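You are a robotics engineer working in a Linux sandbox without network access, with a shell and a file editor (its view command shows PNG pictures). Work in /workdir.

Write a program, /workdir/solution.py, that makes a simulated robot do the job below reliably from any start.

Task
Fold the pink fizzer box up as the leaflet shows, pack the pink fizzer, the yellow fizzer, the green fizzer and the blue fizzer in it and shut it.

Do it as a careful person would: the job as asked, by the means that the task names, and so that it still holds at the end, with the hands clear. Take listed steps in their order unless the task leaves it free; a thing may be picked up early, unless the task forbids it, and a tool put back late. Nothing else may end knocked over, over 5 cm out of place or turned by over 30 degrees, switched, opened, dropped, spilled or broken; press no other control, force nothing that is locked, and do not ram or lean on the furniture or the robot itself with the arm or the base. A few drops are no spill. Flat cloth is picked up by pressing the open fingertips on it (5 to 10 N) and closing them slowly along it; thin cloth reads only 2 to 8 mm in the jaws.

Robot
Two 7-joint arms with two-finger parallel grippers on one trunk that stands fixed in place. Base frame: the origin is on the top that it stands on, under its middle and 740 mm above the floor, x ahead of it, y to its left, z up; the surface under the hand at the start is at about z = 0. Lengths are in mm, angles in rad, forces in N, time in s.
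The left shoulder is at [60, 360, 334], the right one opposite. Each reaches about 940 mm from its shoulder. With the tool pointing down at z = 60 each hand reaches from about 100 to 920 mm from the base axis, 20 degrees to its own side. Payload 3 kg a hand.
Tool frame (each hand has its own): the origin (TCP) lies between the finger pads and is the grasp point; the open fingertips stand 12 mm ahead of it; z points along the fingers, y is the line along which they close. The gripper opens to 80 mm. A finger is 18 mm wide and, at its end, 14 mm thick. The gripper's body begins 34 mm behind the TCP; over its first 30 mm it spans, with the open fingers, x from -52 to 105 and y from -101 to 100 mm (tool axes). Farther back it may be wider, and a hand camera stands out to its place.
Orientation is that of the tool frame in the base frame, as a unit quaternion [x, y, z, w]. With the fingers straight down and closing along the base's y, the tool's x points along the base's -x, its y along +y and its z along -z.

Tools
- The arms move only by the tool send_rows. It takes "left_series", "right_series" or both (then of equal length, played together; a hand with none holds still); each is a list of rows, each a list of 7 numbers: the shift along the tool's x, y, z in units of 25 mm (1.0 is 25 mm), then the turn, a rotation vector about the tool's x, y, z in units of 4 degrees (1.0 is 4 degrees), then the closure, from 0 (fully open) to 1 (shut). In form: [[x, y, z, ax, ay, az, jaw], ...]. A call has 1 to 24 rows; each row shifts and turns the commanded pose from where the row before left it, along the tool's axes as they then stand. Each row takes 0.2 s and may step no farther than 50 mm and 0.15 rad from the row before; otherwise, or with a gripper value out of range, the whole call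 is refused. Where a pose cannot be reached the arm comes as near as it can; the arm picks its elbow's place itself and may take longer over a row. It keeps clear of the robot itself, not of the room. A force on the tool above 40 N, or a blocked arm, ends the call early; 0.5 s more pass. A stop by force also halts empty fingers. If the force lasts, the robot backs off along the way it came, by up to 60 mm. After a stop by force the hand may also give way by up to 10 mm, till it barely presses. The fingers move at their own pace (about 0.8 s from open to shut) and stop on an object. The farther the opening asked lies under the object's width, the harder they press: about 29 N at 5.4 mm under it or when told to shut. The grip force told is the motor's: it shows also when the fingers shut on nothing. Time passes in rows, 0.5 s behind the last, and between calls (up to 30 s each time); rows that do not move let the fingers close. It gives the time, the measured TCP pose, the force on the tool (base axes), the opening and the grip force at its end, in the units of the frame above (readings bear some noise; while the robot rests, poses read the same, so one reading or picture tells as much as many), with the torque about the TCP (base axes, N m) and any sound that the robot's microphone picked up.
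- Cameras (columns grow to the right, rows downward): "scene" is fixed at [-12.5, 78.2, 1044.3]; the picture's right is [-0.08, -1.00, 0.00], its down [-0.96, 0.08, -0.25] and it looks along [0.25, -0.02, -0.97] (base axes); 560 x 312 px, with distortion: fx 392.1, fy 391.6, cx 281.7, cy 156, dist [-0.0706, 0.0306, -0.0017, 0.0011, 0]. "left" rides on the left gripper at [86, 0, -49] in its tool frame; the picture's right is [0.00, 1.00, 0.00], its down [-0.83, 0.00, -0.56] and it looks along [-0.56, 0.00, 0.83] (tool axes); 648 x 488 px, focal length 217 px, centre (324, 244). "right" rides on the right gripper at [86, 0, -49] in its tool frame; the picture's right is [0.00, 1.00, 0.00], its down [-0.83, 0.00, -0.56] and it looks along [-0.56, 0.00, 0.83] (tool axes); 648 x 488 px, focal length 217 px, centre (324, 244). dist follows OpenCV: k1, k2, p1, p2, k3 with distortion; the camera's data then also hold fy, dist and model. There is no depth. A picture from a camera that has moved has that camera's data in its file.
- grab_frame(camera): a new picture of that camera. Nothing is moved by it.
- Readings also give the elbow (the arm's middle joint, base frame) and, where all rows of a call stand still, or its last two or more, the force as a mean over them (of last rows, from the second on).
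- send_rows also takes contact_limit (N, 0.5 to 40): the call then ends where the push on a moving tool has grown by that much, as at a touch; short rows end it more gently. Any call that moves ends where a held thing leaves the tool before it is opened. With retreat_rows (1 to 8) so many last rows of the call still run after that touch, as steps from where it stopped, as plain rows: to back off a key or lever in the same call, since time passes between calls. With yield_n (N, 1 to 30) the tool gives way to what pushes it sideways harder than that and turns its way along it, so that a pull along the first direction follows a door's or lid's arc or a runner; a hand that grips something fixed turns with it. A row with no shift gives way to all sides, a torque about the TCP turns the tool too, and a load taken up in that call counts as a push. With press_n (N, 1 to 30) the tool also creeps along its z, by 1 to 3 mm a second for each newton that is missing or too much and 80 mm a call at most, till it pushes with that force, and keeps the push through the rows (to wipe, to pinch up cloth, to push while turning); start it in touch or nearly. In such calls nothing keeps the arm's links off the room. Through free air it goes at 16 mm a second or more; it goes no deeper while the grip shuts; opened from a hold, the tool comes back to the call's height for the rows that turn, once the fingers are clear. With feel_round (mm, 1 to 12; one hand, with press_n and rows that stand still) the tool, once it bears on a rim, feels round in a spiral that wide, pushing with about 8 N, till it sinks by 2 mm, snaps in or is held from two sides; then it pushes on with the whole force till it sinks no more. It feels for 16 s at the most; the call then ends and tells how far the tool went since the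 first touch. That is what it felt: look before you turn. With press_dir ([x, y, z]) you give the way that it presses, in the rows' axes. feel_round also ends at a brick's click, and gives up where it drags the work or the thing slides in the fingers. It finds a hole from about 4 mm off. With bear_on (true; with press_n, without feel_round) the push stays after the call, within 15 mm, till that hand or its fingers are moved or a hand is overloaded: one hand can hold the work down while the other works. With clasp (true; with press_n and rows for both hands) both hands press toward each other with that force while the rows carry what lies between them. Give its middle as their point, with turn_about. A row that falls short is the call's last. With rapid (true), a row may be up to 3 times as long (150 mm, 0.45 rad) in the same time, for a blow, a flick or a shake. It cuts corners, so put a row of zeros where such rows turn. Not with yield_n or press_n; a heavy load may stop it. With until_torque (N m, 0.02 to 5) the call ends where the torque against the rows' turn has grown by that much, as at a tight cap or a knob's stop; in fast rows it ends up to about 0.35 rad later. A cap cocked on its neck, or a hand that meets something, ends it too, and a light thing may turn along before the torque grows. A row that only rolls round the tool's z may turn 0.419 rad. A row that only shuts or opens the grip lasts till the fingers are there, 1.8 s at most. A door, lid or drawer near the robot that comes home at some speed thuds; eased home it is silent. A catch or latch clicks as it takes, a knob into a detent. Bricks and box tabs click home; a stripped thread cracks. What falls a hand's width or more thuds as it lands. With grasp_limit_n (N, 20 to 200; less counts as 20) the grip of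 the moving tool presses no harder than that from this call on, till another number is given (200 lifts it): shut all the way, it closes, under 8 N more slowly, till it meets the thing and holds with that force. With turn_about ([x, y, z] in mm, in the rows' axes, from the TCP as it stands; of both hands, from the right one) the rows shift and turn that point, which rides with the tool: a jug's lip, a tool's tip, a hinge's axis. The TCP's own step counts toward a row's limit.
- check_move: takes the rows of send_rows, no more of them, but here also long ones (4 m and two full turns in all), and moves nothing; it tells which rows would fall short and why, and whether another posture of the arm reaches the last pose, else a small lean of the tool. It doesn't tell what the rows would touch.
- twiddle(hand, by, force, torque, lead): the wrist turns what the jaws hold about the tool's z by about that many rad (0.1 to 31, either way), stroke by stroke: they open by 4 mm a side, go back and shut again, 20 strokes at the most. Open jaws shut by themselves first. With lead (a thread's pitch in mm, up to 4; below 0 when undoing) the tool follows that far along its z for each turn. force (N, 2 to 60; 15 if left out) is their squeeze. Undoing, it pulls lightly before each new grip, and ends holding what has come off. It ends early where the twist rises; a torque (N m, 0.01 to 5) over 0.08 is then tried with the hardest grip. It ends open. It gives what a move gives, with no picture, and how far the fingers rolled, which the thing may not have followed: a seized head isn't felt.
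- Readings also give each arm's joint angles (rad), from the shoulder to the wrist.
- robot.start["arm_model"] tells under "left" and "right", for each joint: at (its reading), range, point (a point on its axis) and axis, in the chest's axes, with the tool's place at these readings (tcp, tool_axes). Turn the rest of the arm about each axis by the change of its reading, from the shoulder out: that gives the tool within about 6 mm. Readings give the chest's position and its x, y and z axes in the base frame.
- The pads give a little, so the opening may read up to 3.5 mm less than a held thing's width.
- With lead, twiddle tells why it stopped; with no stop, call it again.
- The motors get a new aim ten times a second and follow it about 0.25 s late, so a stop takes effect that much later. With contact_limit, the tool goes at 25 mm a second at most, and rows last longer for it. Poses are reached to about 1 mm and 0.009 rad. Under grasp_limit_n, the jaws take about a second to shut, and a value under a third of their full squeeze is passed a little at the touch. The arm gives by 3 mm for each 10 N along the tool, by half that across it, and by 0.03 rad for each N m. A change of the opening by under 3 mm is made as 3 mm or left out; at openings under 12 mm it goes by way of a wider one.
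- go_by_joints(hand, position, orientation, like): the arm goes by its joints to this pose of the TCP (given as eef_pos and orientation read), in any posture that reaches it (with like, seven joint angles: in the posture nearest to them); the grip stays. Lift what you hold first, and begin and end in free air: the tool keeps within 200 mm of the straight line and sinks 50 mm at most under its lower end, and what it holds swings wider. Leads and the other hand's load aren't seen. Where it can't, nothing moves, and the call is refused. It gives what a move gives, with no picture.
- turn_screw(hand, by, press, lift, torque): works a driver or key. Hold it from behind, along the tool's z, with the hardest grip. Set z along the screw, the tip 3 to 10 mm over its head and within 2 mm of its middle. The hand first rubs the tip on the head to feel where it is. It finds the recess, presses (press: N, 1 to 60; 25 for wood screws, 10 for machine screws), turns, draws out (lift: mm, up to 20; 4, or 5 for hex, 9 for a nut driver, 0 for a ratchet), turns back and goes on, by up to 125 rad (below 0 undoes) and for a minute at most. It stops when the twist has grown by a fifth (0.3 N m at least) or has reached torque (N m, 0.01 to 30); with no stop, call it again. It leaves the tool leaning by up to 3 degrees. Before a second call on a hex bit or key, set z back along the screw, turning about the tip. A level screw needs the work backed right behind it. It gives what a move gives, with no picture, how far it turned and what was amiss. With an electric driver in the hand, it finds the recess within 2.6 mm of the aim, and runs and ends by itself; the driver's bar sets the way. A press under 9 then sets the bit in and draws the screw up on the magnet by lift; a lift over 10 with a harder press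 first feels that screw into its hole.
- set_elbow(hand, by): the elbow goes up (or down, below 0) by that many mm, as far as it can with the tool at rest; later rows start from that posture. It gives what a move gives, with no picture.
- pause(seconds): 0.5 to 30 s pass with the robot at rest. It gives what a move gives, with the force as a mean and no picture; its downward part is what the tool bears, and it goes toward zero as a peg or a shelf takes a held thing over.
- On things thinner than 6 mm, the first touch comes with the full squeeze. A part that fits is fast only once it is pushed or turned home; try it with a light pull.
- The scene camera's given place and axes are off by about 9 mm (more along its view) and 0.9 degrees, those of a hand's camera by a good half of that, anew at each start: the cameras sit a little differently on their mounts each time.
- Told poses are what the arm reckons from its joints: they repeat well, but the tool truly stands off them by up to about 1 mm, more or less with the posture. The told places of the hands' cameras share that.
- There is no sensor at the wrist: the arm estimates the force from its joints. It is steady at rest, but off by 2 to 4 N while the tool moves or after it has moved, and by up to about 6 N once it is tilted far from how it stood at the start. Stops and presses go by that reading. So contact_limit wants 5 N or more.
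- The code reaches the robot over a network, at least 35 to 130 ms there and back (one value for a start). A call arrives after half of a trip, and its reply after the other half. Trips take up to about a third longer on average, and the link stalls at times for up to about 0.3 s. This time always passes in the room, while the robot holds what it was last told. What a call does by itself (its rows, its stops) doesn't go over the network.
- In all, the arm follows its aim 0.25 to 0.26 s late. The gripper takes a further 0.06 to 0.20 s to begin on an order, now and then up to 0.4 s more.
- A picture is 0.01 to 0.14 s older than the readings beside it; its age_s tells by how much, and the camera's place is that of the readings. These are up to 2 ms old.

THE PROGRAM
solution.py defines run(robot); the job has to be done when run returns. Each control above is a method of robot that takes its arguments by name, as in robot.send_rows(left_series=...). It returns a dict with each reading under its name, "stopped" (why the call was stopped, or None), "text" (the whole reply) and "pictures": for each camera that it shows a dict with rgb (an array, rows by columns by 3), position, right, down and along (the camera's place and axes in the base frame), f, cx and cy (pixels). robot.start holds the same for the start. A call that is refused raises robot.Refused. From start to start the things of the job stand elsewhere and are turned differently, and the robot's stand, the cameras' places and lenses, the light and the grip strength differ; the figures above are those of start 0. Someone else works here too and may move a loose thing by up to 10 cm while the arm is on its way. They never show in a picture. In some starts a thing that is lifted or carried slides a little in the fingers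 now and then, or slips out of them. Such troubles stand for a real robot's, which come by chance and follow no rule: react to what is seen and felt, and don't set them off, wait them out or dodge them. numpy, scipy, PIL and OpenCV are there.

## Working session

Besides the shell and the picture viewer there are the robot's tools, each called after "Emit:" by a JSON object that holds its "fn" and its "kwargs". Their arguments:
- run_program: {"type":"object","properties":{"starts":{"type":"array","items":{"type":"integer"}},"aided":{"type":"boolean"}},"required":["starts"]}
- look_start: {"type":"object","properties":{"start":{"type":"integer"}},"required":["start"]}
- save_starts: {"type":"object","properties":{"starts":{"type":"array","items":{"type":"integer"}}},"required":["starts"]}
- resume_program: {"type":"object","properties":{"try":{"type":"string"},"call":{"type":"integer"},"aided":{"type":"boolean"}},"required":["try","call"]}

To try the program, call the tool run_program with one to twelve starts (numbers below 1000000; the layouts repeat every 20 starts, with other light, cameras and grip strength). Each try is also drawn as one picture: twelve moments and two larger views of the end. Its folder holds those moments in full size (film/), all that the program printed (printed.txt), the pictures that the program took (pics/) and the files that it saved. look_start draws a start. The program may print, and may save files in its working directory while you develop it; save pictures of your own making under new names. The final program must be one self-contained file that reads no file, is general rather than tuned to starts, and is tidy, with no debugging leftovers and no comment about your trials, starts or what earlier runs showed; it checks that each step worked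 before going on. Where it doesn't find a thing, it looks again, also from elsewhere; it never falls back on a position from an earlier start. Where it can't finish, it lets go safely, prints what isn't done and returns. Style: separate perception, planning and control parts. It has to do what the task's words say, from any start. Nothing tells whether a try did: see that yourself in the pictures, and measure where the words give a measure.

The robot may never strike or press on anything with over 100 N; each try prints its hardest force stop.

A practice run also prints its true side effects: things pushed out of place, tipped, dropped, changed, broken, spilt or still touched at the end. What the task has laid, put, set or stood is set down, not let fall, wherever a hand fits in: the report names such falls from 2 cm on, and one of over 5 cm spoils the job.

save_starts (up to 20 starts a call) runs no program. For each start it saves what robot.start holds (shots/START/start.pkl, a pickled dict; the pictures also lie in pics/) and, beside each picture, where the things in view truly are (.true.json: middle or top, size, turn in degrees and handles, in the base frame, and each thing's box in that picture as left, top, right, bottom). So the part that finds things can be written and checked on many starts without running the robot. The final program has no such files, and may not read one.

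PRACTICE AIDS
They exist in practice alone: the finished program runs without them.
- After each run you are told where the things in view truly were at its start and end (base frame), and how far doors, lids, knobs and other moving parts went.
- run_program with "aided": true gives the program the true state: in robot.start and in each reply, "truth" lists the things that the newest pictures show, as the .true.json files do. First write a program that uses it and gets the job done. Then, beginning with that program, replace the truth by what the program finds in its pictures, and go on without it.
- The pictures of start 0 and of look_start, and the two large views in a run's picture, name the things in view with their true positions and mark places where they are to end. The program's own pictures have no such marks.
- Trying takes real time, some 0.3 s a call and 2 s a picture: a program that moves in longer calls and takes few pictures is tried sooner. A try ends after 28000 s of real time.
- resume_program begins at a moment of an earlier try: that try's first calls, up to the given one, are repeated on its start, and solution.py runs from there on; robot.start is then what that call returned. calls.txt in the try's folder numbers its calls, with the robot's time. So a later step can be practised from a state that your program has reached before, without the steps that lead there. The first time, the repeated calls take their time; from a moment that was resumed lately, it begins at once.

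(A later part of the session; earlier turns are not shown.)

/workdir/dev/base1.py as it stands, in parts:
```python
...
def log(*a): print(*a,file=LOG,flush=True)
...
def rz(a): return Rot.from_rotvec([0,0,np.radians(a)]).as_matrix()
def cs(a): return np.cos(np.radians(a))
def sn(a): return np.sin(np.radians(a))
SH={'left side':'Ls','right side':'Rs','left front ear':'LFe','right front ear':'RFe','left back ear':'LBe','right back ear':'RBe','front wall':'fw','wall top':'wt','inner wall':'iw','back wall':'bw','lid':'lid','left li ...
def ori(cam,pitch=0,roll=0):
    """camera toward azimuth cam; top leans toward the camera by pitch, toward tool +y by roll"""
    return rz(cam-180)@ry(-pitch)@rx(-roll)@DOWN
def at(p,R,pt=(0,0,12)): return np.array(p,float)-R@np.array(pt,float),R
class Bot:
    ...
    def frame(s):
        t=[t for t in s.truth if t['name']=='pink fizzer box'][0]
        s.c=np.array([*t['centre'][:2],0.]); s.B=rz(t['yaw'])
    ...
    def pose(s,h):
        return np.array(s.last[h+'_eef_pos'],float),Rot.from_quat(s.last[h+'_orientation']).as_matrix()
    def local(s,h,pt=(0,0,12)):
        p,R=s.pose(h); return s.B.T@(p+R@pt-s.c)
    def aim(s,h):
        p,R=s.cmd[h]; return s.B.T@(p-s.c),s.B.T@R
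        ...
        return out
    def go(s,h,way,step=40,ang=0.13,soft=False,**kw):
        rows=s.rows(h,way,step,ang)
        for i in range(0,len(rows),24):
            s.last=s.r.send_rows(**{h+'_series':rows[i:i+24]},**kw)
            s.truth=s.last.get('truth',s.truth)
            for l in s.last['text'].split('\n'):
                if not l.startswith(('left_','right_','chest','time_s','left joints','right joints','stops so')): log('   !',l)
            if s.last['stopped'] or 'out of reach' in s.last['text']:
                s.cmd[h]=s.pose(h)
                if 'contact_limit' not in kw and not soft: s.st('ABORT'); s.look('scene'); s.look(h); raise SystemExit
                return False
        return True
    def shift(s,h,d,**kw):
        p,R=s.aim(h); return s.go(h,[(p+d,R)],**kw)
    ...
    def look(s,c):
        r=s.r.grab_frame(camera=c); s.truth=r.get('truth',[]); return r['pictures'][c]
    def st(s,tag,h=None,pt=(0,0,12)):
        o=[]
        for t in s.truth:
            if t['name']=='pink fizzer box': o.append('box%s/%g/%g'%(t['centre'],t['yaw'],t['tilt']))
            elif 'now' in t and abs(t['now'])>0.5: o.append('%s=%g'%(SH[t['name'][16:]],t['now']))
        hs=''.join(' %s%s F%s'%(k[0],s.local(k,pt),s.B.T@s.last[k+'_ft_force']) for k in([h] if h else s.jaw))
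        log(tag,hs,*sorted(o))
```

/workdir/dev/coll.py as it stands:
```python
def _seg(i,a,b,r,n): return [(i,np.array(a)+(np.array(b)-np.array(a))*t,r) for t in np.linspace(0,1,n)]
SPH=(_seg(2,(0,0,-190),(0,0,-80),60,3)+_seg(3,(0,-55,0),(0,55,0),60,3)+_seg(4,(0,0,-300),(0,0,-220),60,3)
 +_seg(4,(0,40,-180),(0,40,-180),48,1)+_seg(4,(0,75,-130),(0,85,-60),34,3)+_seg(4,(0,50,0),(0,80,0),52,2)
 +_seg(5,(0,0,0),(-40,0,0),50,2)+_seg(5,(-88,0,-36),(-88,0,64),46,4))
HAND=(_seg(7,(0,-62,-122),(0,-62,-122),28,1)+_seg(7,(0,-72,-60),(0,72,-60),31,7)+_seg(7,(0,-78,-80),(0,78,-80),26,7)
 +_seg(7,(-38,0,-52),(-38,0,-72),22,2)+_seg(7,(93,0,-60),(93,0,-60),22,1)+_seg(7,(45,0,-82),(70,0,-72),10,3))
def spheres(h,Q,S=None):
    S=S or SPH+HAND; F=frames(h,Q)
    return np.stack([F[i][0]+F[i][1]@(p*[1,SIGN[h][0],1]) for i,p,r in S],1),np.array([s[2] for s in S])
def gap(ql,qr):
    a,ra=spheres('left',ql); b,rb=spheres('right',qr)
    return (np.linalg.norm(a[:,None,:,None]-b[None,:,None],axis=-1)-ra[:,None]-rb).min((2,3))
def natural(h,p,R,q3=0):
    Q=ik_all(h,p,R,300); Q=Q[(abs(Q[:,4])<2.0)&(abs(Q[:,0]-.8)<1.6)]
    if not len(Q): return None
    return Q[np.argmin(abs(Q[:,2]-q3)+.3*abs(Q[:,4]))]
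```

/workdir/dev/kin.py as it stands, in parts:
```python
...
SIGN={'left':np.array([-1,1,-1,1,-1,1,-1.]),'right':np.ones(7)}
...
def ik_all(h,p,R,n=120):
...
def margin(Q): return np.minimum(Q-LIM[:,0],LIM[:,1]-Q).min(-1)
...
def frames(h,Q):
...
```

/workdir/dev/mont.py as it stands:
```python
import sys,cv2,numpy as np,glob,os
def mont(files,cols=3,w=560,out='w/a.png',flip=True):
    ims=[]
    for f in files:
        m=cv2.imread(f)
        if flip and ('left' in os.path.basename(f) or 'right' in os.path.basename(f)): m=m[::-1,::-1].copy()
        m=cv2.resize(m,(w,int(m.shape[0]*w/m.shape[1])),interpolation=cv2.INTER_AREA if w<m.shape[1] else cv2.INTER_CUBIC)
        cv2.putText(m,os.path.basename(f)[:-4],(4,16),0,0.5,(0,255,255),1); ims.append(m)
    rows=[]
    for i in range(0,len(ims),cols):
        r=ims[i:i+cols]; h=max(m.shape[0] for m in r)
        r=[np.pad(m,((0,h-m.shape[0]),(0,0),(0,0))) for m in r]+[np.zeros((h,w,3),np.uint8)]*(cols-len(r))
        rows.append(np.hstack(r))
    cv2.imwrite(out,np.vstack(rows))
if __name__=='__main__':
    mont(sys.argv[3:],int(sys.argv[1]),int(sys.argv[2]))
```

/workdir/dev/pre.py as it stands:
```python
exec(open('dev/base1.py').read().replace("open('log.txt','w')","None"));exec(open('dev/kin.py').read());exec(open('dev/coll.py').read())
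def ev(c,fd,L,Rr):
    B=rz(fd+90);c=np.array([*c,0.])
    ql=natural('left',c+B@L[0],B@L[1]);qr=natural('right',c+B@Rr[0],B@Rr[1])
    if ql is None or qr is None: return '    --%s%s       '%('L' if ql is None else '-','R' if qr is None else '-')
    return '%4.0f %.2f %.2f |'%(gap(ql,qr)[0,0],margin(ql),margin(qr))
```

Emit:
{"fn": "run_program", "kwargs": {"starts": [2], "aided": true}}

```text
start 2: the program ran to its end; ended at 32 s after 17 calls; force stops 0; side effects: fizzer box is still touched; picture: runs/017_start2/film.png
truly, at the start (base frame, mm): pink fizzer box middle [314.0, -41.0, 2.0], turned -126.0 degrees; pink fizzer middle [286.0, 306.0, 13.0], turned 44.0 degrees; pink fizzer box inside top [315.0, -42.0, 3.0], turned -126.0 degrees; yellow fizzer middle [340.0, 359.0, 13.0], turned 44.0 degrees; green fizzer middle [233.0, 361.0, 13.0], turned 44.0 degrees; blue fizzer middle [288.0, 414.0, 13.0], turned 44.0 degrees; fizzer box leaflet middle [592.0, 205.0, 133.0], turned -92.0 degrees; fizzer tray middle [287.0, 360.0, 6.0], turned 44.0 degrees; pink fizzer box left back ear middle [451.0, -14.0, 2.0], turned to 0.0 degrees (shut 90.0, open 0.0); pink fizzer box left lid wing middle [521.0, -77.0, 2.0], turned to 0.0 degrees (shut 90.0, open 0.0); pink fizzer box left side middle [375.0, 42.0, 2.0], turned to 0.0 degrees (shut 90.0, open 0.0); pink fizzer box back wall middle [391.0, -97.0, 2.0], turned to -0.0 degrees (shut 90.0, open 0.0); pink fizzer box lid middle [464.0, -151.0, 2.0], turned to 0.0 degrees (shut 90.0, open 0.0); pink fizzer box left front ear middle [296.0, 100.0, 2.0], turned to -0.0 degrees (shut 90.0, open 0.0); pink fizzer box lid flap middle [534.0, -202.0, 2.0], turned to 0.0 degrees (shut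 90.0, open 0.0); pink fizzer box front wall middle [236.0, 16.0, 2.0], turned to -0.0 degrees (shut 90.0, open 0.0)
truly, at the end (base frame, mm): pink fizzer box middle [324.0, -13.0, 2.0], turned -127.0 degrees; pink fizzer middle [286.0, 306.0, 13.0], turned 44.0 degrees; pink fizzer box inside top [326.0, -14.0, 3.0], turned -127.0 degrees; yellow fizzer middle [340.0, 359.0, 13.0], turned 44.0 degrees; green fizzer middle [233.0, 361.0, 13.0], turned 44.0 degrees; blue fizzer middle [288.0, 414.0, 13.0], turned 44.0 degrees; pink fizzer box left side middle [386.0, 70.0, 2.0], turned to 0.1 degrees (shut 90.0, open 0.0); pink fizzer box left back ear middle [462.0, 13.0, 2.0], turned to 0.1 degrees (shut 90.0, open 0.0); pink fizzer box left front ear middle [307.0, 128.0, 2.0], turned to 0.0 degrees (shut 90.0, open 0.0); pink fizzer box back wall middle [401.0, -70.0, 2.0], turned to 0.1 degrees (shut 90.0, open 0.0); pink fizzer box front wall middle [247.0, 45.0, 2.0], turned to 0.0 degrees (shut 90.0, open 0.0); pink fizzer box right side middle [263.0, -95.0, 2.0], turned to 0.1 degrees (shut 90.0, open 0.0); pink fizzer box wall top middle [228.0, 59.0, 2.0], turned to 0.0 degrees (shut 90.0, open 0.0); pink fizzer box right back ear middle [339.0, -152.0, 2.0], turned to 0.1 degrees (shut 90.0, open 0.0); pink fizzer box inner wall middle [208.0, 74.0, 2.0], turned to 0.0 degrees (shut 90.0, open 0.0); pink fizzer box left lid wing middle [532.0, -50.0, 2.0], turned to 0.0 degrees (shut 90.0, open 0.0)
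truly, parts that move: pink fizzer box left back ear turns from 90 (shut) to 0 (open) degrees: 0 at the start, 0 to 0.1 on the way, 0.1 at the end; pink fizzer box left lid wing turns from 90 (shut) to 0 (open) degrees: 0 at the start, 0 to 0 on the way, 0 at the end; pink fizzer box left side turns from 90 (shut) to 0 (open) degrees: 0 at the start, 0 to 0.1 on the way, 0.1 at the end; pink fizzer box back wall turns from 90 (shut) to 0 (open) degrees: -0 at the start, -0 to 0.1 on the way, 0.1 at the end; pink fizzer box lid turns from 90 (shut) to 0 (open) degrees: 0 at the start, -0.1 to 0 on the way, -0 at the end; pink fizzer box left front ear turns from 90 (shut) to 0 (open) degrees: -0 at the start, -0 to -0 on the way, 0 at the end; pink fizzer box lid flap turns from 90 (shut) to 0 (open) degrees: 0 at the start, 0 to 0 on the way, 0 at the end; pink fizzer box front wall turns from 90 (shut) to 0 (open) degrees: -0 at the start, -0 to -0 on the way, 0 at the end
```

```bash
cd /workdir && cat $(ls -d runs/* | tail -1)/log.txt
```

```text
['', '', 'inside', '', '', '', 'right back ear', 'right lid wing', '', 'right side', 'et', 'left front ear', 'lid', 'back wall', 'lid flap', 'left side']
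dragged  l[-220.8 -159.2  287.6] F[-0.9 -1.4  1. ] r[-4.  29.2 97.7] F[ 0.3 -1.8 -1.1] box[324.0, -12.0, 2.0]/-127/0
hold  l[-70.3   0.5   5.1] F[-2.7 -6.5 28.6] r[171.  199.3 187.8] F[ 1.3 -1.9 -2.3] box[324.0, -12.0, 2.0]/-127/0
   ! right hand out of reach, approached as far as the arm can: row 7 (row 7: the arm would meet the other arm; short by 22.0 mm and 0.087 rad)
ABORT  l[-70.3   0.6   5.1] F[-2.5 -6.  28.6] r[122.8  44.1 120.3] F[ 0.1 -1.3 -0.7] box[324.0, -13.0, 2.0]/-127/0
```

```bash
cd /workdir && ls runs/017_start2/pics; python3 dev/mont.py 1 900 $(ls runs/017_start2/pics/*scene.png | tail -1)
```

```text
000_left.json
000_left.png
000_right.json
000_right.png
000_scene.json
000_scene.png
004_scene.json
004_scene.png
021_scene.json
021_scene.png
022_right.json
022_right.png
```

View /workdir/w/a.png

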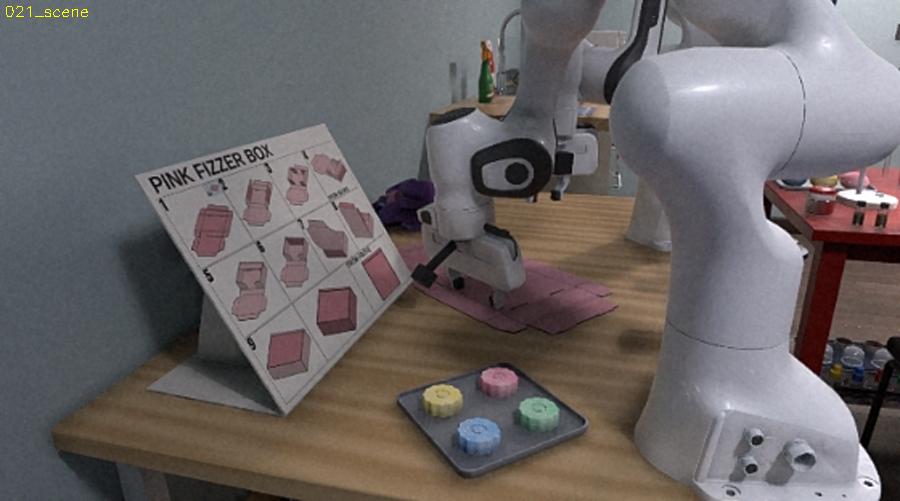

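```bash
cd /workdir && cat >> dev/coll.py <<'EOF'
def closest(ql,qr):
    a,ra=spheres('left',ql); b,rb=spheres('right',qr); S=SPH+HAND
    D=np.linalg.norm(a[0][:,None]-b[0][None],axis=-1)-ra[:,None]-rb; i,j=np.unravel_index(D.argmin(),D.shape)
    return '%.0f L%d%s R%d%s'%(D.min(),S[i][0],S[i][1],S[j][0],S[j][1])
def jq(b):
    ql,qr=[np.array(b.last[h+'_joint angles']) for h in('left','right')]
    log('   q',*['%.2f'%x for x in ql],'|',*['%.2f'%x for x in qr],'gap',closest(ql,qr))
EOF
sed -i "s/s.st('ABORT'); /s.st('ABORT'); jq(s); /" dev/base1.py
cat > dev/e7.py <<'EOF'
def run(robot):
    b=Bot(robot); b.frame(); jq(b)
    log(b.last['left_elbow'],b.last['right_elbow'])
    for h in('left','right'):
        b.last=robot.set_elbow(hand=h,by=-30); log(b.last['text'].split('\n')[0]); jq(b); b.st('x')
        log(b.last['left_elbow'],b.last['right_elbow'])
EOF
cat > dev/mk <<'EOF'
cat dev/base1.py dev/kin.py dev/coll.py dev/ops1.py dev/$1.py > solution.py
EOF
cat > dev/lg <<'EOF'
cut -c1-220 $(ls -d runs/* | tail -1)/log.txt
EOF
chmod +x dev/mk dev/lg; dev/mk e7
```

```text
(no output)
```

Emit:
{"fn": "resume_program", "kwargs": {"try": "017_start2", "call": 15, "aided": true}}

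```text
start 2: the program ran to its end; ended at 37 s after 2 calls; force stops 0; side effects: fizzer box is still touched; picture: runs/018_start2/film.png
truly, at the start (base frame, mm): pink fizzer box middle [314.0, -41.0, 2.0], turned -126.0 degrees; pink fizzer middle [286.0, 306.0, 13.0], turned 44.0 degrees; pink fizzer box inside top [315.0, -42.0, 3.0], turned -126.0 degrees; yellow fizzer middle [340.0, 359.0, 13.0], turned 44.0 degrees; green fizzer middle [233.0, 361.0, 13.0], turned 44.0 degrees; blue fizzer middle [288.0, 414.0, 13.0], turned 44.0 degrees; fizzer box leaflet middle [592.0, 205.0, 133.0], turned -92.0 degrees; fizzer tray middle [287.0, 360.0, 6.0], turned 44.0 degrees; pink fizzer box left back ear middle [451.0, -14.0, 2.0], turned to 0.0 degrees (shut 90.0, open 0.0); pink fizzer box left lid wing middle [521.0, -77.0, 2.0], turned to 0.0 degrees (shut 90.0, open 0.0); pink fizzer box left side middle [375.0, 42.0, 2.0], turned to 0.0 degrees (shut 90.0, open 0.0); pink fizzer box back wall middle [391.0, -97.0, 2.0], turned to -0.0 degrees (shut 90.0, open 0.0); pink fizzer box lid middle [464.0, -151.0, 2.0], turned to 0.0 degrees (shut 90.0, open 0.0); pink fizzer box left front ear middle [296.0, 100.0, 2.0], turned to -0.0 degrees (shut 90.0, open 0.0); pink fizzer box lid flap middle [534.0, -202.0, 2.0], turned to 0.0 degrees (shut 90.0, open 0.0); pink fizzer box front wall middle [236.0, 16.0, 2.0], turned to -0.0 degrees (shut 90.0, open 0.0)
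truly, at the end (base frame, mm): pink fizzer box middle [325.0, -13.0, 2.0], turned -126.0 degrees; pink fizzer middle [286.0, 306.0, 13.0], turned 44.0 degrees; pink fizzer box inside top [326.0, -14.0, 3.0], turned -126.0 degrees; yellow fizzer middle [340.0, 359.0, 13.0], turned 44.0 degrees; green fizzer middle [233.0, 361.0, 13.0], turned 44.0 degrees; blue fizzer middle [288.0, 414.0, 13.0], turned 44.0 degrees; pink fizzer box left side middle [386.0, 70.0, 2.0], turned to 0.2 degrees (shut 90.0, open 0.0); pink fizzer box left back ear middle [462.0, 13.0, 2.0], turned to 0.1 degrees (shut 90.0, open 0.0); pink fizzer box left front ear middle [307.0, 128.0, 2.0], turned to 0.0 degrees (shut 90.0, open 0.0); pink fizzer box back wall middle [402.0, -70.0, 2.0], turned to 0.1 degrees (shut 90.0, open 0.0); pink fizzer box front wall middle [247.0, 43.0, 2.0], turned to 0.0 degrees (shut 90.0, open 0.0); pink fizzer box right side middle [264.0, -96.0, 2.0], turned to 0.1 degrees (shut 90.0, open 0.0); pink fizzer box wall top middle [227.0, 58.0, 2.0], turned to 0.0 degrees (shut 90.0, open 0.0); pink fizzer box right back ear middle [340.0, -153.0, 2.0], turned to 0.1 degrees (shut 90.0, open 0.0); pink fizzer box inner wall middle [208.0, 73.0, 2.0], turned to 0.0 degrees (shut 90.0, open 0.0); pink fizzer box left lid wing middle [532.0, -50.0, 2.0], turned to 0.0 degrees (shut 90.0, open 0.0)
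truly, parts that move: pink fizzer box left back ear turns from 90 (shut) to 0 (open) degrees: 0 at the start, 0 to 0.1 on the way, 0.1 at the end; pink fizzer box left lid wing turns from 90 (shut) to 0 (open) degrees: 0 at the start, 0 to 0 on the way, 0 at the end; pink fizzer box left side turns from 90 (shut) to 0 (open) degrees: 0 at the start, 0 to 0.2 on the way, 0.2 at the end; pink fizzer box back wall turns from 90 (shut) to 0 (open) degrees: -0 at the start, -0 to 0.1 on the way, 0.1 at the end; pink fizzer box lid turns from 90 (shut) to 0 (open) degrees: 0 at the start, -0.1 to 0 on the way, -0 at the end; pink fizzer box left front ear turns from 90 (shut) to 0 (open) degrees: -0 at the start, -0 to -0 on the way, 0 at the end; pink fizzer box lid flap turns from 90 (shut) to 0 (open) degrees: 0 at the start, 0 to 0 on the way, 0 at the end; pink fizzer box front wall turns from 90 (shut) to 0 (open) degrees: -0 at the start, -0 to -0 on the way, 0 at the end
```

```bash
cd /workdir && dev/lg
```

```text
   q 1.15 0.46 -0.27 2.47 1.00 0.33 -2.27 | 0.99 -0.26 -0.27 3.02 -0.21 0.34 -1.36 gap 11 L4[ 0. 80.  0.] R7[  0. -78. -80.]
[166.0, 177.2, 583.0] [74.9, -377.1, 659.8]
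time_s: 34.8
   q -0.10 0.61 0.66 2.49 -0.85 0.26 -0.91 | 0.99 -0.26 -0.27 3.02 -0.21 0.34 -1.36 gap 90 L5[-88.   0.  64.] R7[  0. -72. -60.]
x  l[-71.2   0.5   5.1] F[-1.5 -5.4 28.7] r[122.   43.5 120.5] F[ 0.1 -1.3 -0.7] box[324.0, -13.0, 2.0]/-127/0
[298.0, 334.0, 555.9] [74.9, -377.1, 659.8]
time_s: 36.7
   q -0.11 0.61 0.66 2.49 -0.85 0.26 -0.91 | 1.68 -0.46 -1.15 2.95 -0.92 0.52 -0.88 gap 90 L5[-88.   0.  64.] R7[  0. -72. -60.]
x  l[-71.2   0.6   5.1] F[-1.6 -5.  28.3] r[121.9  43.8 120.4] F[ 0.3 -1.  -0.6] box[324.0, -13.0, 2.0]/-127/0
[298.0, 334.0, 555.9] [146.9, -461.2, 631.9]
```

```bash
cd /workdir && cat >> dev/coll.py <<'EOF'
def cands(h,p,R,m=0.12):
    Q=ik_all(h,p,R,90); s=SIGN[h][0]
    if not len(Q): return Q
    e=frames(h,Q)[3][0]
    return Q[(abs(Q[:,4])<1.75)&(abs(Q[:,0]-.8)<1.7)&(abs(Q[:,2])<1.6)&(margin(Q)>m)&(e[:,2]>400)]
def best_pair(L,Rr):
    ql,qr=cands('left',*L),cands('right',*Rr)
    if not len(ql) or not len(qr): return None
    G=gap(ql,qr); S=np.minimum(G,60)+sum(60*np.minimum(margin(q),.4).reshape(sh)-4*abs(q[:,4]).reshape(sh)-4*abs(q[:,2]).reshape(sh) for q,sh in[(ql,(-1,1)),(qr,(1,-1))])
    i,j=np.unravel_index(S.argmax(),S.shape)
    return ql[i],qr[j],G[i,j]
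EOF
cat > dev/t.py <<'EOF'
exec(open('dev/pre.py').read())
def ev2(c,fd,H,W):
    B=rz(fd+90);c=np.array([*c,0.]); best=(-99,'--')
    for ih,h in enumerate(H):
      for iw,w in enumerate(W):
        for sw in(0,1):
            a,b=(h,w) if sw==0 else (w,h)
            r=best_pair((c+B@a[0],B@a[1]),(c+B@b[0],B@b[1]))
            if r and r[2]>best[0]: best=(r[2],'RL'[sw]+str(iw))
    return '%4.0f%s'%best
def edge(o,az,w=40,roll=3.8): return [at([*o,0],ori(az+90*s,0,s*roll),(0,s*w/2,12)) for s in(1,-1)]
def hd(o,az,p=10): return [at([*o,3],ori(az,p))]
OPS={'Rs':(hd((-68,0),180),edge((115,0),0)),'Ls':(hd((68,0),0),edge((-115,0),180)),
 'Rw':(hd((-68,195),180),edge((102,195),0)),'Lw':(hd((68,195),0),edge((-102,195),180)),
 'fw':(hd((0,58),90),edge((0,-150),-90)),'pinch':(hd((0,58),90),edge((0,-76),-90,8,0)),'fl':(hd((0,130),-90),edge((0,283),90))}
print(list(OPS))
for fd in[45,60,75,90,105,120,135,150]:
    print(fd,' || '.join(' '.join(ev2(c,fd,*v) for v in OPS.values()) for c in[(290,0),(330,-40),(340,-100)]))
EOF
time python3 dev/t.py
```

```text
['Rs', 'Ls', 'Rw', 'Lw', 'fw', 'pinch', 'fl']
45   17L0   17L1    3R1    4L0   42R0  -21R0  -13L1 ||   17L1   17L1    4R0    4L1   42R0  -21R0  -15L0 ||   17L1   17L0  -99--  -99--   42R1  -21L1  -23L0
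60   17R1   17L0    4R0    4R0   42L1  -21L0  -13L0 ||   17L1   17L1    4L1    4R1   42L1  -21L0  -13L0 ||   17R1   17L1    4L0    4R0   42L0  -21R0  -13L1
75   17L0   17R0    4L1    4R0   42R1  -21R1  -13L1 ||   17R0   17L0    4L0    4R0   42L1  -21L1  -13L1 ||   17R1   17R0    4L1    4R0   42R1  -21R0  -52L1
90   17L0   17L0    4L0    4R0   42R1  -21L1  -13L0 ||   17L0   17R0    4L0    4R1   42L1  -21L1  -13L0 ||   17L1   17L0    4L0    4R0   42R1  -21R0  -13R0
105   17L0   17L0    4L0    4R1   42L0  -21L0  -13R0 ||   17L0   17R1    4L0    4R1   42R1  -21L1  -13R0 ||   17L1   17R0    4L1    4R0   42R0  -21R0  -13R0
120   17L0   17R1    4L0    4R1   42L0  -21R1  -13L0 ||   17L0   17R1    4L1    4R0   42R0  -21R1  -13R1 ||   17L1   17R0    4L1    4R0   42R1  -21R0  -13R0
135   17R0   17L0    4L0    4L0   42L0  -21L0  -13R0 ||   17R0   17L0    4L1    4R1   42R0  -21L1  -13L0 ||   17R0   17R0    4L1    4R0   42L1  -21L0  -13R1
150   17R0   17L0    4L1    4L0   42L0  -21L0  -13R1 ||   17R0   17L0    4L1    4R0   42R1  -21R1  -13L1 ||   17R1   17L1    4R0    4L0   42L0  -21R1  -13R0
real	0m21.277s
user	0m18.604s
sys	0m2.809s
```

```bash
cd /workdir && cat > dev/ops1.py <<'EOF'
K=2.8
OTHER={'left':'right','right':'left'}
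def ang(b,n): return [t for t in b.truth if SH.get(t['name'][16:])==n][0]['now']
def U(az): return np.array([cs(az),sn(az),0.])
Z=np.array([0,0,1.])
def W(b,pose): return b.c+b.B@pose[0],b.B@pose[1]
def up(b,h,z=110):
    p,R=b.aim(h)
    if p[2]<z-1: b.go(h,[(np.array([p[0],p[1],z]),R)])
def joint_to(b,h,p,R,q):
    Q=ik_all(h,p,R,300); q=Q[np.argmin(((Q-q)**2).sum(1))]
    b.last=b.r.go_by_joints(hand=h,position=[float(x) for x in p],orientation=[float(x) for x in Rot.from_matrix(R).as_quat()],like=[float(x) for x in q])
    b.truth=b.last.get('truth',b.truth); b.cmd[h]=(p,R)
    e=abs(q-b.last[h+'_joint angles']).max()
    if e>.1 or b.last['stopped']: log('  joint_to off',e,b.last['stopped'])
def park(b,h,z=130):
    s=1 if h=='left' else -1; p=np.array([330,s*330,300.])
    if np.linalg.norm(b.cmd[h][0]-p)<5: return
    up(b,h,z); joint_to(b,h,p,ori(90*s),natural(h,p,ori(90*s)))
def pick(b,H,Wk,only=None):
    best=None
    for ih,hp in enumerate(H):
      for iw,wp in enumerate(Wk):
        for w in([only] if only else OTHER):
            r=best_pair(*[W(b,x) for x in((hp,wp) if w=='right' else(wp,hp))])
            if r:
                sc=min(r[2],40)+60*min(margin(r[0]),margin(r[1]),.4)-3*abs(r[0][[2,4]]).sum()-3*abs(r[1][[2,4]]).sum()
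                if best is None or sc>best[0]: best=(sc,w,ih,iw,dict(left=r[0],right=r[1]),r[2])
    log('pick',best[1:4],'gap %.0f'%best[5])
    return best[1:5]
def over(b,h,pose,q,w,z=110):
    joint_to(b,h,*W(b,(np.array([*pose[0][:2],z]),pose[1])),q); b.jaw[h]=1-w/80
def hpose(xy,cam,pitch=10,top=3): return at([*xy,top+.35+5.5*abs(sn(pitch))],ori(cam,pitch))
def press(b,h,pose,P=25):
    p,R=pose; b.go(h,[(p+4*Z,R)],step=25); b.go(h,[(p-Z*P/K,R)],step=1.5)
def epose(o,az,side,w,roll,x,z):
    return at(np.array([*o,0.])+U(az)*x+z*Z,ori(az+90*side,0,side*roll),(0,side*w/2,12))
def setup(b,H,o,az,L,w,P=25,hw=80):
    roll=np.degrees(3.6/(w+14))
    for h in OTHER: park(b,h)
    b.frame()
    h,_,i,q=pick(b,[H],[epose(o,az,s,w,roll,L-15,0) for s in(1,-1)]); side=(1,-1)[i]; g=OTHER[h]
    over(b,g,H,q[g],hw); press(b,g,H,P)
    over(b,h,epose(o,az,side,w,roll,L+30,0),q[h],w,70); jq(b)
    return h,side
def crack(b,h,side,o,az,L,w=40,N=17,top=38):
    u=U(az); A=(0,side*w/2,12); roll=np.degrees(3.6/(w+14)); E=lambda x,z:epose(o,az,side,w,roll,x,z)
    b.go(h,[E(L+5,5)],step=25)
    push=N/K+max(0,N-7)/K
    b.go(h,[E(L+3,0)],step=1.5); b.st('down',None,A); b.go(h,[E(L-push,0)],step=1.5); b.st('push',None,A)
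    d=(b.local(h,A)-[*o,0])@u-L; r=L-N/K
    for a in [4,8,12,16,20,25,30,top]:
        b.go(h,[E(d+r*cs(a),r*sn(a))],step=1.5); b.st('a%g'%a,h,A)
    b.shift(h,u*25,step=8); b.st('released',h,A)
EOF
cat > dev/e6.py <<'EOF'
def run(robot):
    b=Bot(robot); b.frame()
    for s,az,N in[(1,0,17),(-1,180,14)]:
        h,side=setup(b,hpose((-68*s,0),az+180),(81.5*s,0),az,43.5,40,P=22)
        crack(b,h,side,(81.5*s,0),az,43.5,N=N)
    for h in OTHER: park(b,h)
EOF
dev/mk e6; cat runs/017_start2/calls.txt | tr '\n' ';'
```

```text
1 3.5 s send_rows;2 6.6 s send_rows;3 6.7 s grab_frame;4 9.2 s send_rows;5 10.5 s send_rows;6 12.3 s send_rows;7 17.6 s send_rows;8 20.0 s send_rows;9 21.2 s send_rows;10 21.9 s send_rows;11 24.1 s send_rows;12 26.3 s send_rows;13 27.6 s send_rows;14 30.0 s send_rows;15 32.0 s send_rows;16 32.1 s grab_frame;17 32.1 s grab_frame;
```

Emit:
{"fn": "resume_program", "kwargs": {"try": "017_start2", "call": 11, "aided": true}}

```text
start 2: the program ran to its end; ended at 45 s after 11 calls; force stops 1, the hardest at 40 N; side effects: fizzer box is still touched; picture: runs/019_start2/film.png
truly, at the start (base frame, mm): pink fizzer box middle [314.0, -41.0, 2.0], turned -126.0 degrees; pink fizzer middle [286.0, 306.0, 13.0], turned 44.0 degrees; pink fizzer box inside top [315.0, -42.0, 3.0], turned -126.0 degrees; yellow fizzer middle [340.0, 359.0, 13.0], turned 44.0 degrees; green fizzer middle [233.0, 361.0, 13.0], turned 44.0 degrees; blue fizzer middle [288.0, 414.0, 13.0], turned 44.0 degrees; fizzer box leaflet middle [592.0, 205.0, 133.0], turned -92.0 degrees; fizzer tray middle [287.0, 360.0, 6.0], turned 44.0 degrees; pink fizzer box left back ear middle [451.0, -14.0, 2.0], turned to 0.0 degrees (shut 90.0, open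 0.0); pink fizzer box left lid wing middle [521.0, -77.0, 2.0], turned to 0.0 degrees (shut 90.0, open 0.0); pink fizzer box left side middle [375.0, 42.0, 2.0], turned to 0.0 degrees (shut 90.0, open 0.0); pink fizzer box back wall middle [391.0, -97.0, 2.0], turned to -0.0 degrees (shut 90.0, open 0.0); pink fizzer box lid middle [464.0, -151.0, 2.0], turned to 0.0 degrees (shut 90.0, open 0.0); pink fizzer box left front ear middle [296.0, 100.0, 2.0], turned to -0.0 degrees (shut 90.0, open 0.0); pink fizzer box lid flap middle [534.0, -202.0, 2.0], turned to 0.0 degrees (shut 90.0, open 0.0); pink fizzer box front wall middle [236.0, 16.0, 2.0], turned to -0.0 degrees (shut 90.0, open 0.0)
truly, at the end (base frame, mm): pink fizzer box middle [327.0, -7.0, 2.0], turned -126.0 degrees; pink fizzer middle [286.0, 306.0, 13.0], turned 44.0 degrees; pink fizzer box inside top [329.0, -8.0, 3.0], turned -126.0 degrees; yellow fizzer middle [340.0, 359.0, 13.0], turned 44.0 degrees; green fizzer middle [233.0, 361.0, 13.0], turned 44.0 degrees; blue fizzer middle [288.0, 414.0, 13.0], turned 44.0 degrees; pink fizzer box right side middle [266.0, -90.0, 2.0], turned to 0.0 degrees (shut 90.0, open 0.0); pink fizzer box left side middle [389.0, 76.0, 2.0], turned to 0.4 degrees (shut 90.0, open 0.0); pink fizzer box right back ear middle [343.0, -147.0, 2.0], turned to 0.1 degrees (shut 90.0, open 0.0); pink fizzer box right front ear middle [187.0, -32.0, 2.0], turned to 0.0 degrees (shut 90.0, open 0.0); pink fizzer box left back ear middle [465.0, 19.0, 2.0], turned to 0.4 degrees (shut 90.0, open 0.0); pink fizzer box left front ear middle [310.0, 134.0, 2.0], turned to 0.1 degrees (shut 90.0, open 0.0); pink fizzer box back wall middle [404.0, -64.0, 2.0], turned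 to 0.0 degrees (shut 90.0, open 0.0); pink fizzer box front wall middle [250.0, 50.0, 2.0], turned to 0.1 degrees (shut 90.0, open 0.0); pink fizzer box wall top middle [230.0, 64.0, 2.0], turned to 0.0 degrees (shut 90.0, open 0.0); pink fizzer box inner wall middle [211.0, 79.0, 2.0], turned to 0.0 degrees (shut 90.0, open 0.0)
truly, parts that move: pink fizzer box left back ear turns from 90 (shut) to 0 (open) degrees: 0 at the start, 0 to 0.4 on the way, 0.4 at the end; pink fizzer box left lid wing turns from 90 (shut) to 0 (open) degrees: 0 at the start, 0 to 0 on the way, 0 at the end; pink fizzer box left side turns from 90 (shut) to 0 (open) degrees: 0 at the start, 0 to 0.4 on the way, 0.4 at the end; pink fizzer box back wall turns from 90 (shut) to 0 (open) degrees: -0 at the start, -0 to 0.1 on the way, 0 at the end; pink fizzer box lid turns from 90 (shut) to 0 (open) degrees: 0 at the start, -0.1 to 0 on the way, -0 at the end; pink fizzer box left front ear turns from 90 (shut) to 0 (open) degrees: -0 at the start, -0 to 0.1 on the way, 0.1 at the end; pink fizzer box lid flap turns from 90 (shut) to 0 (open) degrees: 0 at the start, 0 to 0 on the way, 0 at the end; pink fizzer box front wall turns from 90 (shut) to 0 (open) degrees: -0 at the start, -0 to 0.1 on the way, 0.1 at the end
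```

```bash
cd /workdir && dev/lg
```

```text
pick ('left', 0, 1) gap 12
   q 1.77 0.46 -0.50 2.30 0.34 0.50 0.35 | 0.95 0.55 -0.03 2.20 0.03 0.55 -3.16 gap 31 L5[0. 0. 0.] R4[  0.  80. -95.]
down  l[128.4   0.3   2. ] F[-1.6 -1.   5.8] r[-69.6 -20.3   4. ] F[ 7.  -1.7 19.7] box[325.0, -11.0, 2.0]/-127/0
   ! stopped in row 9 (right hand): the force on the tool passed its limit at 40 N (the readings are from after the stop); the commanded pose is now the measured one
ABORT  l[101.    0.    3.1] F[-0.7 -0.7  0.6] r[-71.7  -0.3   4.3] F[ 0.9 -0.4  0.5] box[327.0, -7.0, 2.0]/-126/0
   q 1.61 0.56 -0.37 2.33 0.45 0.35 0.21 | 0.95 0.56 -0.02 2.20 0.03 0.55 -3.16 gap 15 L5[0. 0. 0.] R4[ 0. 80.  0.]
```

```bash
cd /workdir && cat > dev/e7.py <<'EOF'
import time
def run(robot):
    b=Bot(robot); h='right'; sg=1; t0=time.time()
    for P,step,pitch,w,n in [(8,1,0,80,16),(8,4,0,80,8),(20,1,0,80,12),(20,.5,0,80,12),(20,1,10,80,12),(20,1,10,0,12),(20,1,25,80,12),(8,4,10,80,8),(8,4,25,80,8),(28,1,10,80,8)]:
        b.frame(); H=hpose((0,0),90,pitch); b.jaw[h]=1-w/80
        b.go(h,[(H[0]+60*Z,H[1])]); press(b,h,H,P); stops=0; F=[]; ratio=[]
        for i in range(n):
            p,R=b.aim(h); p[2]=H[0][2]-P/K; b.go(h,[(p,H[1])],step=1.5,soft=True)
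            box=lambda:b.B.T@(np.array([t for t in b.truth if t['name']=='pink fizzer box'][0]['centre'])-b.c)
            c0=box(); f0=b.local(h)
            ok=b.go(h,[(p+[0,sg*min(48,24*step),0],H[1])],step=step*1.001,soft=True); sg=-sg
            if ok: F.append(abs(b.B.T@b.last[h+'_ft_force'])); ratio.append((box()-c0)[1]/(b.local(h)-f0)[1])
            else: stops+=1
        log('P%g step%g pitch%g w%g: stops %d/%d'%(P,step,pitch,w,stops,n),np.mean(F,0),'follow %.2f'%np.mean(ratio),b.last['time_s'])
        up(b,h,40)
EOF
dev/mk e7
```

```text
(no output)
```

Emit:
{"fn": "resume_program", "kwargs": {"try": "017_start2", "call": 11, "aided": true}}

```text
start 2: the program ran to its end; ended at 666 s after 256 calls; force stops 14, the hardest at 44 N; side effects: none; picture: runs/020_start2/film.png
truly, at the start (base frame, mm): pink fizzer box middle [314.0, -41.0, 2.0], turned -126.0 degrees; pink fizzer middle [286.0, 306.0, 13.0], turned 44.0 degrees; pink fizzer box inside top [315.0, -42.0, 3.0], turned -126.0 degrees; yellow fizzer middle [340.0, 359.0, 13.0], turned 44.0 degrees; green fizzer middle [233.0, 361.0, 13.0], turned 44.0 degrees; blue fizzer middle [288.0, 414.0, 13.0], turned 44.0 degrees; fizzer box leaflet middle [592.0, 205.0, 133.0], turned -92.0 degrees; fizzer tray middle [287.0, 360.0, 6.0], turned 44.0 degrees; pink fizzer box left back ear middle [451.0, -14.0, 2.0], turned to 0.0 degrees (shut 90.0, open 0.0); pink fizzer box left lid wing middle [521.0, -77.0, 2.0], turned to 0.0 degrees (shut 90.0, open 0.0); pink fizzer box left side middle [375.0, 42.0, 2.0], turned to 0.0 degrees (shut 90.0, open 0.0); pink fizzer box back wall middle [391.0, -97.0, 2.0], turned to -0.0 degrees (shut 90.0, open 0.0); pink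 fizzer box lid middle [464.0, -151.0, 2.0], turned to 0.0 degrees (shut 90.0, open 0.0); pink fizzer box left front ear middle [296.0, 100.0, 2.0], turned to -0.0 degrees (shut 90.0, open 0.0); pink fizzer box lid flap middle [534.0, -202.0, 2.0], turned to 0.0 degrees (shut 90.0, open 0.0); pink fizzer box front wall middle [236.0, 16.0, 2.0], turned to -0.0 degrees (shut 90.0, open 0.0)
truly, at the end (base frame, mm): pink fizzer box middle [382.0, 40.0, 2.0], turned -130.0 degrees; pink fizzer middle [286.0, 306.0, 13.0], turned 44.0 degrees; pink fizzer box inside top [384.0, 39.0, 3.0], turned -130.0 degrees; yellow fizzer middle [340.0, 359.0, 13.0], turned 44.0 degrees; green fizzer middle [233.0, 361.0, 13.0], turned 44.0 degrees; blue fizzer middle [288.0, 414.0, 13.0], turned 44.0 degrees; pink fizzer box back wall middle [455.0, -22.0, 2.0], turned to -0.0 degrees (shut 90.0, open 0.0); pink fizzer box front wall middle [309.0, 102.0, 2.0], turned to 0.1 degrees (shut 90.0, open 0.0); pink fizzer box left side middle [449.0, 119.0, 2.0], turned to 0.3 degrees (shut 90.0, open 0.0); pink fizzer box right side middle [316.0, -39.0, 2.0], turned to 0.3 degrees (shut 90.0, open 0.0); pink fizzer box wall top middle [290.0, 118.0, 2.0], turned to -0.0 degrees (shut 90.0, open 0.0); pink fizzer box left back ear middle [521.0, 57.0, 2.0], turned to 1.0 degrees (shut 90.0, open 0.0); pink fizzer box left front ear middle [374.0, 182.0, 2.0], turned to 0.0 degrees (shut 90.0, open 0.0); pink fizzer box right back ear middle [388.0, -100.0, 2.0], turned to 0.3 degrees (shut 90.0, open 0.0); pink fizzer box right front ear middle [241.0, 25.0, 2.0], turned to -0.0 degrees (shut 90.0, open 0.0); pink fizzer box inner wall middle [272.0, 134.0, 2.0], turned to -0.0 degrees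 (shut 90.0, open 0.0)
truly, parts that move: pink fizzer box left back ear turns from 90 (shut) to 0 (open) degrees: 0 at the start, 0 to 1.1 on the way, 1 at the end; pink fizzer box left lid wing turns from 90 (shut) to 0 (open) degrees: 0 at the start, 0 to 0 on the way, 0 at the end; pink fizzer box left side turns from 90 (shut) to 0 (open) degrees: 0 at the start, 0 to 0.3 on the way, 0.3 at the end; pink fizzer box back wall turns from 90 (shut) to 0 (open) degrees: -0 at the start, -0 to 0.1 on the way, -0 at the end; pink fizzer box lid turns from 90 (shut) to 0 (open) degrees: 0 at the start, 0 to 0 on the way, -0 at the end; pink fizzer box left front ear turns from 90 (shut) to 0 (open) degrees: -0 at the start, -0 to -0 on the way, 0 at the end; pink fizzer box lid flap turns from 90 (shut) to 0 (open) degrees: 0 at the start, 0 to 0 on the way, 0 at the end; pink fizzer box front wall turns from 90 (shut) to 0 (open) degrees: -0 at the start, -0 to 0.1 on the way, 0.1 at the end
```

```bash
cd /workdir; dev/lg | grep -v '!'; dev/lg | grep -o 'row [0-9]* .*at [0-9]* N' | awk '{printf "%s:%s ",$2,$(NF-1)}'
```

```text
P8 step1 pitch0 w80: stops 1/16 [2.7 4.2 7.4] follow 0.76 124.9
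P8 step4 pitch0 w80: stops 1/8 [2.5 3.3 4.9] follow 0.71 159.4
P20 step1 pitch0 w80: stops 1/12 [ 2.9  7.1 15.5] follow 0.92 235.4
P20 step0.5 pitch0 w80: stops 1/12 [ 2.2  6.6 14.3] follow 0.92 314.3
P20 step1 pitch10 w80: stops 0/12 [ 2.6  7.8 15.6] follow 0.91 393.3
P20 step1 pitch10 w0: stops 1/12 [ 1.8  7.5 14.6] follow 0.92 471.0
P20 step1 pitch25 w80: stops 3/12 [ 2.4  9.1 18.9] follow 0.93 550.1
P8 step4 pitch10 w80: stops 0/8 [2.  4.9 7. ] follow 0.83 584.7
P8 step4 pitch25 w80: stops 1/8 [1.8 5.7 9.2] follow 0.85 618.3
P28 step1 pitch10 w80: stops 5/8 [ 1.8 12.1 22.2] follow 0.91 664.5
11:40 12:40 11:40 20:40 11:40 24:40 19:40 14:40 6:40 5:40 19:40 9:44 14:40 7:40 
```

```bash
cd /workdir && python3 - <<'EOF'
s=open('dev/base1.py').read()
i=s.index("    def go(s,h"); j=s.index("    def shift")
s=s[:i]+'''    def go(s,h,way,step=40,ang=0.13,soft=False,other=None,**kw):
        rows={h:s.rows(h,way,step,ang)}; n=len(rows[h])
        if other is not None:
            g='left' if h=='right' else 'right'; p,R=s.aim(g)
            rows[g]=s.rows(g,[(p+np.array(other)*(i+1)/n,R) for i in range(n)])
        for i in range(0,n,24):
            s.last=s.r.send_rows(**{k+'_series':v[i:i+24] for k,v in rows.items()},**kw)
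            s.truth=s.last.get('truth',s.truth)
            for l in s.last['text'].split('\\n'):
                if not l.startswith(('left_','right_','chest','time_s','left joints','right joints','stops so')): log('   !',l)
            if s.last['stopped'] or 'out of reach' in s.last['text']:
                for k in(s.cmd if s.last['stopped'] else rows): s.cmd[k]=s.pose(k)
                if 'contact_limit' not in kw and not soft: s.st('ABORT'); jq(s); s.look('scene'); s.look(h); raise SystemExit
                return False
        return True
    def F(s,h): return s.B.T@s.last[h+'_ft_force']
'''+s[j:]
s=s.replace("s.local(k,pt),s.B.T","s.local(k,pt if k==h or h is None else (0,0,12)),s.B.T").replace("for k in([h] if h else s.jaw))","for k in([h] if h and not both else s.jaw))").replace("def st(s,tag,h=None,pt=(0,0,12)):","def st(s,tag,h=None,pt=(0,0,12),both=False):")
open('dev/base1.py','w').write(s)
s=open('dev/ops1.py').read()
s=s[:s.index('def crack')]+'''def crack(b,h,side,o,az,L,w=40,N=17,top=38):
    u=U(az); A=(0,side*w/2,12); roll=np.degrees(3.8/(w+14)); E=lambda x,z:epose(o,az,side,w,roll,x,z)
    b.go(h,[E(L+4,6)],step=25)
    b.go(h,[E(L+3,-.5)],step=1.5); b.st('down',h,A,1); z0=b.local(h,A)[2]-.7
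    b.go(h,[E(L+3,z0),E(L-1,z0)],step=1.5); b.st('touch',h,A,1)
    b.go(h,[E(L-N/K,z0)],step=1.2,other=u*(N-6)/K); b.st('push',h,A,1)
    r=L-N/K
    for a in [4,8,12,16,20,25,30,top]:
        b.go(h,[E(r*cs(a),z0+r*sn(a))],step=1.5); b.st('a%g'%a,h,A,1)
    b.go(h,[E(L+10,z0+r*sn(a))],step=8,other=-u*(N-6)/K); b.st('released',h,A,1)
'''
open('dev/ops1.py','w').write(s)
EOF
dev/mk e6
```

```text
(no output)
```

Emit:
{"fn": "resume_program", "kwargs": {"try": "017_start2", "call": 11, "aided": true}}

```text
start 2: the program ran to its end; ended at 56 s after 22 calls; force stops 0; side effects: fizzer box is still touched; picture: runs/021_start2/film.png
truly, at the start (base frame, mm): pink fizzer box middle [314.0, -41.0, 2.0], turned -126.0 degrees; pink fizzer middle [286.0, 306.0, 13.0], turned 44.0 degrees; pink fizzer box inside top [315.0, -42.0, 3.0], turned -126.0 degrees; yellow fizzer middle [340.0, 359.0, 13.0], turned 44.0 degrees; green fizzer middle [233.0, 361.0, 13.0], turned 44.0 degrees; blue fizzer middle [288.0, 414.0, 13.0], turned 44.0 degrees; fizzer box leaflet middle [592.0, 205.0, 133.0], turned -92.0 degrees; fizzer tray middle [287.0, 360.0, 6.0], turned 44.0 degrees; pink fizzer box left back ear middle [451.0, -14.0, 2.0], turned to 0.0 degrees (shut 90.0, open 0.0); pink fizzer box left lid wing middle [521.0, -77.0, 2.0], turned to 0.0 degrees (shut 90.0, open 0.0); pink fizzer box left side middle [375.0, 42.0, 2.0], turned to 0.0 degrees (shut 90.0, open 0.0); pink fizzer box back wall middle [391.0, -97.0, 2.0], turned to -0.0 degrees (shut 90.0, open 0.0); pink fizzer box lid middle [464.0, -151.0, 2.0], turned to 0.0 degrees (shut 90.0, open 0.0); pink fizzer box left front ear middle [296.0, 100.0, 2.0], turned to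 -0.0 degrees (shut 90.0, open 0.0); pink fizzer box lid flap middle [534.0, -202.0, 2.0], turned to 0.0 degrees (shut 90.0, open 0.0); pink fizzer box front wall middle [236.0, 16.0, 2.0], turned to -0.0 degrees (shut 90.0, open 0.0)
truly, at the end (base frame, mm): pink fizzer box middle [326.0, -10.0, 2.0], turned -127.0 degrees; pink fizzer middle [286.0, 306.0, 13.0], turned 44.0 degrees; pink fizzer box inside top [327.0, -11.0, 3.0], turned -127.0 degrees; yellow fizzer middle [340.0, 359.0, 13.0], turned 44.0 degrees; green fizzer middle [233.0, 361.0, 13.0], turned 44.0 degrees; blue fizzer middle [288.0, 414.0, 13.0], turned 44.0 degrees; pink fizzer box left side middle [387.0, 72.0, 2.0], turned to 1.0 degrees (shut 90.0, open 0.0); pink fizzer box right side middle [264.0, -93.0, 2.0], turned to 0.3 degrees (shut 90.0, open 0.0); pink fizzer box left back ear middle [464.0, 16.0, 2.0], turned to 0.1 degrees (shut 90.0, open 0.0); pink fizzer box left front ear middle [309.0, 131.0, 2.0], turned to 0.0 degrees (shut 90.0, open 0.0); pink fizzer box front wall middle [249.0, 47.0, 2.0], turned to 0.2 degrees (shut 90.0, open 0.0); pink fizzer box back wall middle [403.0, -67.0, 2.0], turned to 0.4 degrees (shut 90.0, open 0.0); pink fizzer box right back ear middle [341.0, -150.0, 2.0], turned to 0.1 degrees (shut 90.0, open 0.0); pink fizzer box right front ear middle [186.0, -35.0, 2.0], turned to -0.1 degrees (shut 90.0, open 0.0); pink fizzer box wall top middle [229.0, 62.0, 2.0], turned to 0.0 degrees (shut 90.0, open 0.0); pink fizzer box inner wall middle [209.0, 76.0, 2.0], turned to 0.0 degrees (shut 90.0, open 0.0)
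truly, parts that move: pink fizzer box left back ear turns from 90 (shut) to 0 (open) degrees: 0 at the start, 0 to 0.1 on the way, 0.1 at the end; pink fizzer box left lid wing turns from 90 (shut) to 0 (open) degrees: 0 at the start, 0 to 0 on the way, 0 at the end; pink fizzer box left side turns from 90 (shut) to 0 (open) degrees: 0 at the start, 0 to 5.5 on the way, 1 at the end; pink fizzer box back wall turns from 90 (shut) to 0 (open) degrees: -0 at the start, -0 to 1.8 on the way, 0.4 at the end; pink fizzer box lid turns from 90 (shut) to 0 (open) degrees: 0 at the start, 0 to 0 on the way, -0 at the end; pink fizzer box left front ear turns from 90 (shut) to 0 (open) degrees: -0 at the start, -0 to -0 on the way, 0 at the end; pink fizzer box lid flap turns from 90 (shut) to 0 (open) degrees: 0 at the start, 0 to 0 on the way, 0 at the end; pink fizzer box front wall turns from 90 (shut) to 0 (open) degrees: -0 at the start, -0 to 0.5 on the way, 0.2 at the end
```

```bash
cd /workdir; dev/lg
```

```text
pick ('left', 0, 1) gap 12
   q 1.76 0.46 -0.50 2.30 0.34 0.50 0.34 | 0.95 0.55 -0.03 2.21 0.03 0.55 -3.17 gap 30 L5[0. 0. 0.] R4[  0.  80. -95.]
down  l[128.6   0.2   2.1] F[ 1.1 -2.4  5.5] r[-69.5  -0.2   3.9] F[ 6.9 -1.9 19.1] box[325.0, -11.0, 2.0]/-127/0
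touch  l[123.9   0.2   2.3] F[-0.9 -0.1  0.5] r[-69.6  -0.2   3.9] F[ 6.9 -1.9 19.2] box[325.0, -11.0, 2.0]/-127/0
push  l[122.8   0.    2. ] F[ 6.7 -2.4  2.3] r[-69.7  -0.2   3.9] F[-3.8 -1.2 13.1] box[325.0, -11.0, 2.0]/-127/0
a4  l[122.8   0.    4.8] F[ 6.8 -1.7 -0.5] r[-69.7  -0.2   3.9] F[-4.  -1.3 12.6] Ls=0.7 Rs=0.9 box[325.0, -11.0, 2.0]/-127/1
a8  l[122.5   0.1   8. ] F[7.8 0.1 1.1] r[-69.8  -0.2   4. ] F[-4.2 -1.4 12.7] Ls=1.5 Rs=0.9 box[325.0, -11.0, 4.0]/-127/1
a12  l[122.5   0.   10.2] F[8.  0.2 0.8] r[-69.9  -0.3   3.9] F[-4.3 -1.3 12.7] Ls=2 Rs=1.2 box[325.0, -11.0, 4.0]/-127/2 bw=0.7
a16  l[122.2  -0.1  12.9] F[ 8.7 -0.8  0.2] r[-69.9  -0.3   3.9] F[-4.5 -1.3 12.7] Ls=2.8 Rs=1.5 box[325.0, -11.0, 5.0]/-127/3 bw=1
a20  l[121.9   0.1  15.4] F[ 9.9 -0.8 -0.1] r[-70.1  -0.2   4. ] F[-4.5 -1.3 12.8] Ls=3.4 Rs=1.8 box[325.0, -11.0, 6.0]/-127/3 bw=1.2
a25  l[121.3  -0.1  18.2] F[11.2 -1.9  0.9] r[-70.3  -0.3   4. ] F[-5.1 -1.5 12.5] Ls=4.1 Rs=2.5 box[325.0, -11.0, 7.0]/-127/4 bw=1.3
a30  l[120.8  -0.3  22. ] F[13.1 -0.6  0.7] r[-70.5  -0.3   4. ] F[-7.  -1.7 13.5] Ls=4.9 Rs=3.5 box[326.0, -10.0, 8.0]/-127/5 bw=1.6
a38  l[119.    0.   26.7] F[16.   1.8  2.2] r[-71.2  -0.3   4.1] F[-8.4 -1.6 12.9] Ls=5.5 Rs=6.9 box[326.0, -10.0, 9.0]/-127/5 bw=1.8
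released  l[135.    0.   24.4] F[-2.1 -0.2  1. ] r[-70.9  -0.3   3.9] F[ 2.4 -2.5 15.1] Ls=1 box[326.0, -10.0, 2.0]/-127/0
   ! left hand out of reach, approached as far as the arm can: row 2 (row 2: the arm would meet the other arm; short by 10.0 mm and 0.0 rad)
ABORT  l[115.4  -0.3  76.4] F[ 0.1 -1.2  1.6] r[-70.8  -0.3   3.9] F[ 3.  -2.3 15.6] Ls=1 box[326.0, -10.0, 2.0]/-127/0
   q 1.90 0.43 -0.66 2.34 0.41 0.54 0.27 | 0.95 0.55 -0.03 2.20 0.03 0.55 -3.16 gap 8 L7[   0.  -62. -122.] R5[0. 0. 0.]
```

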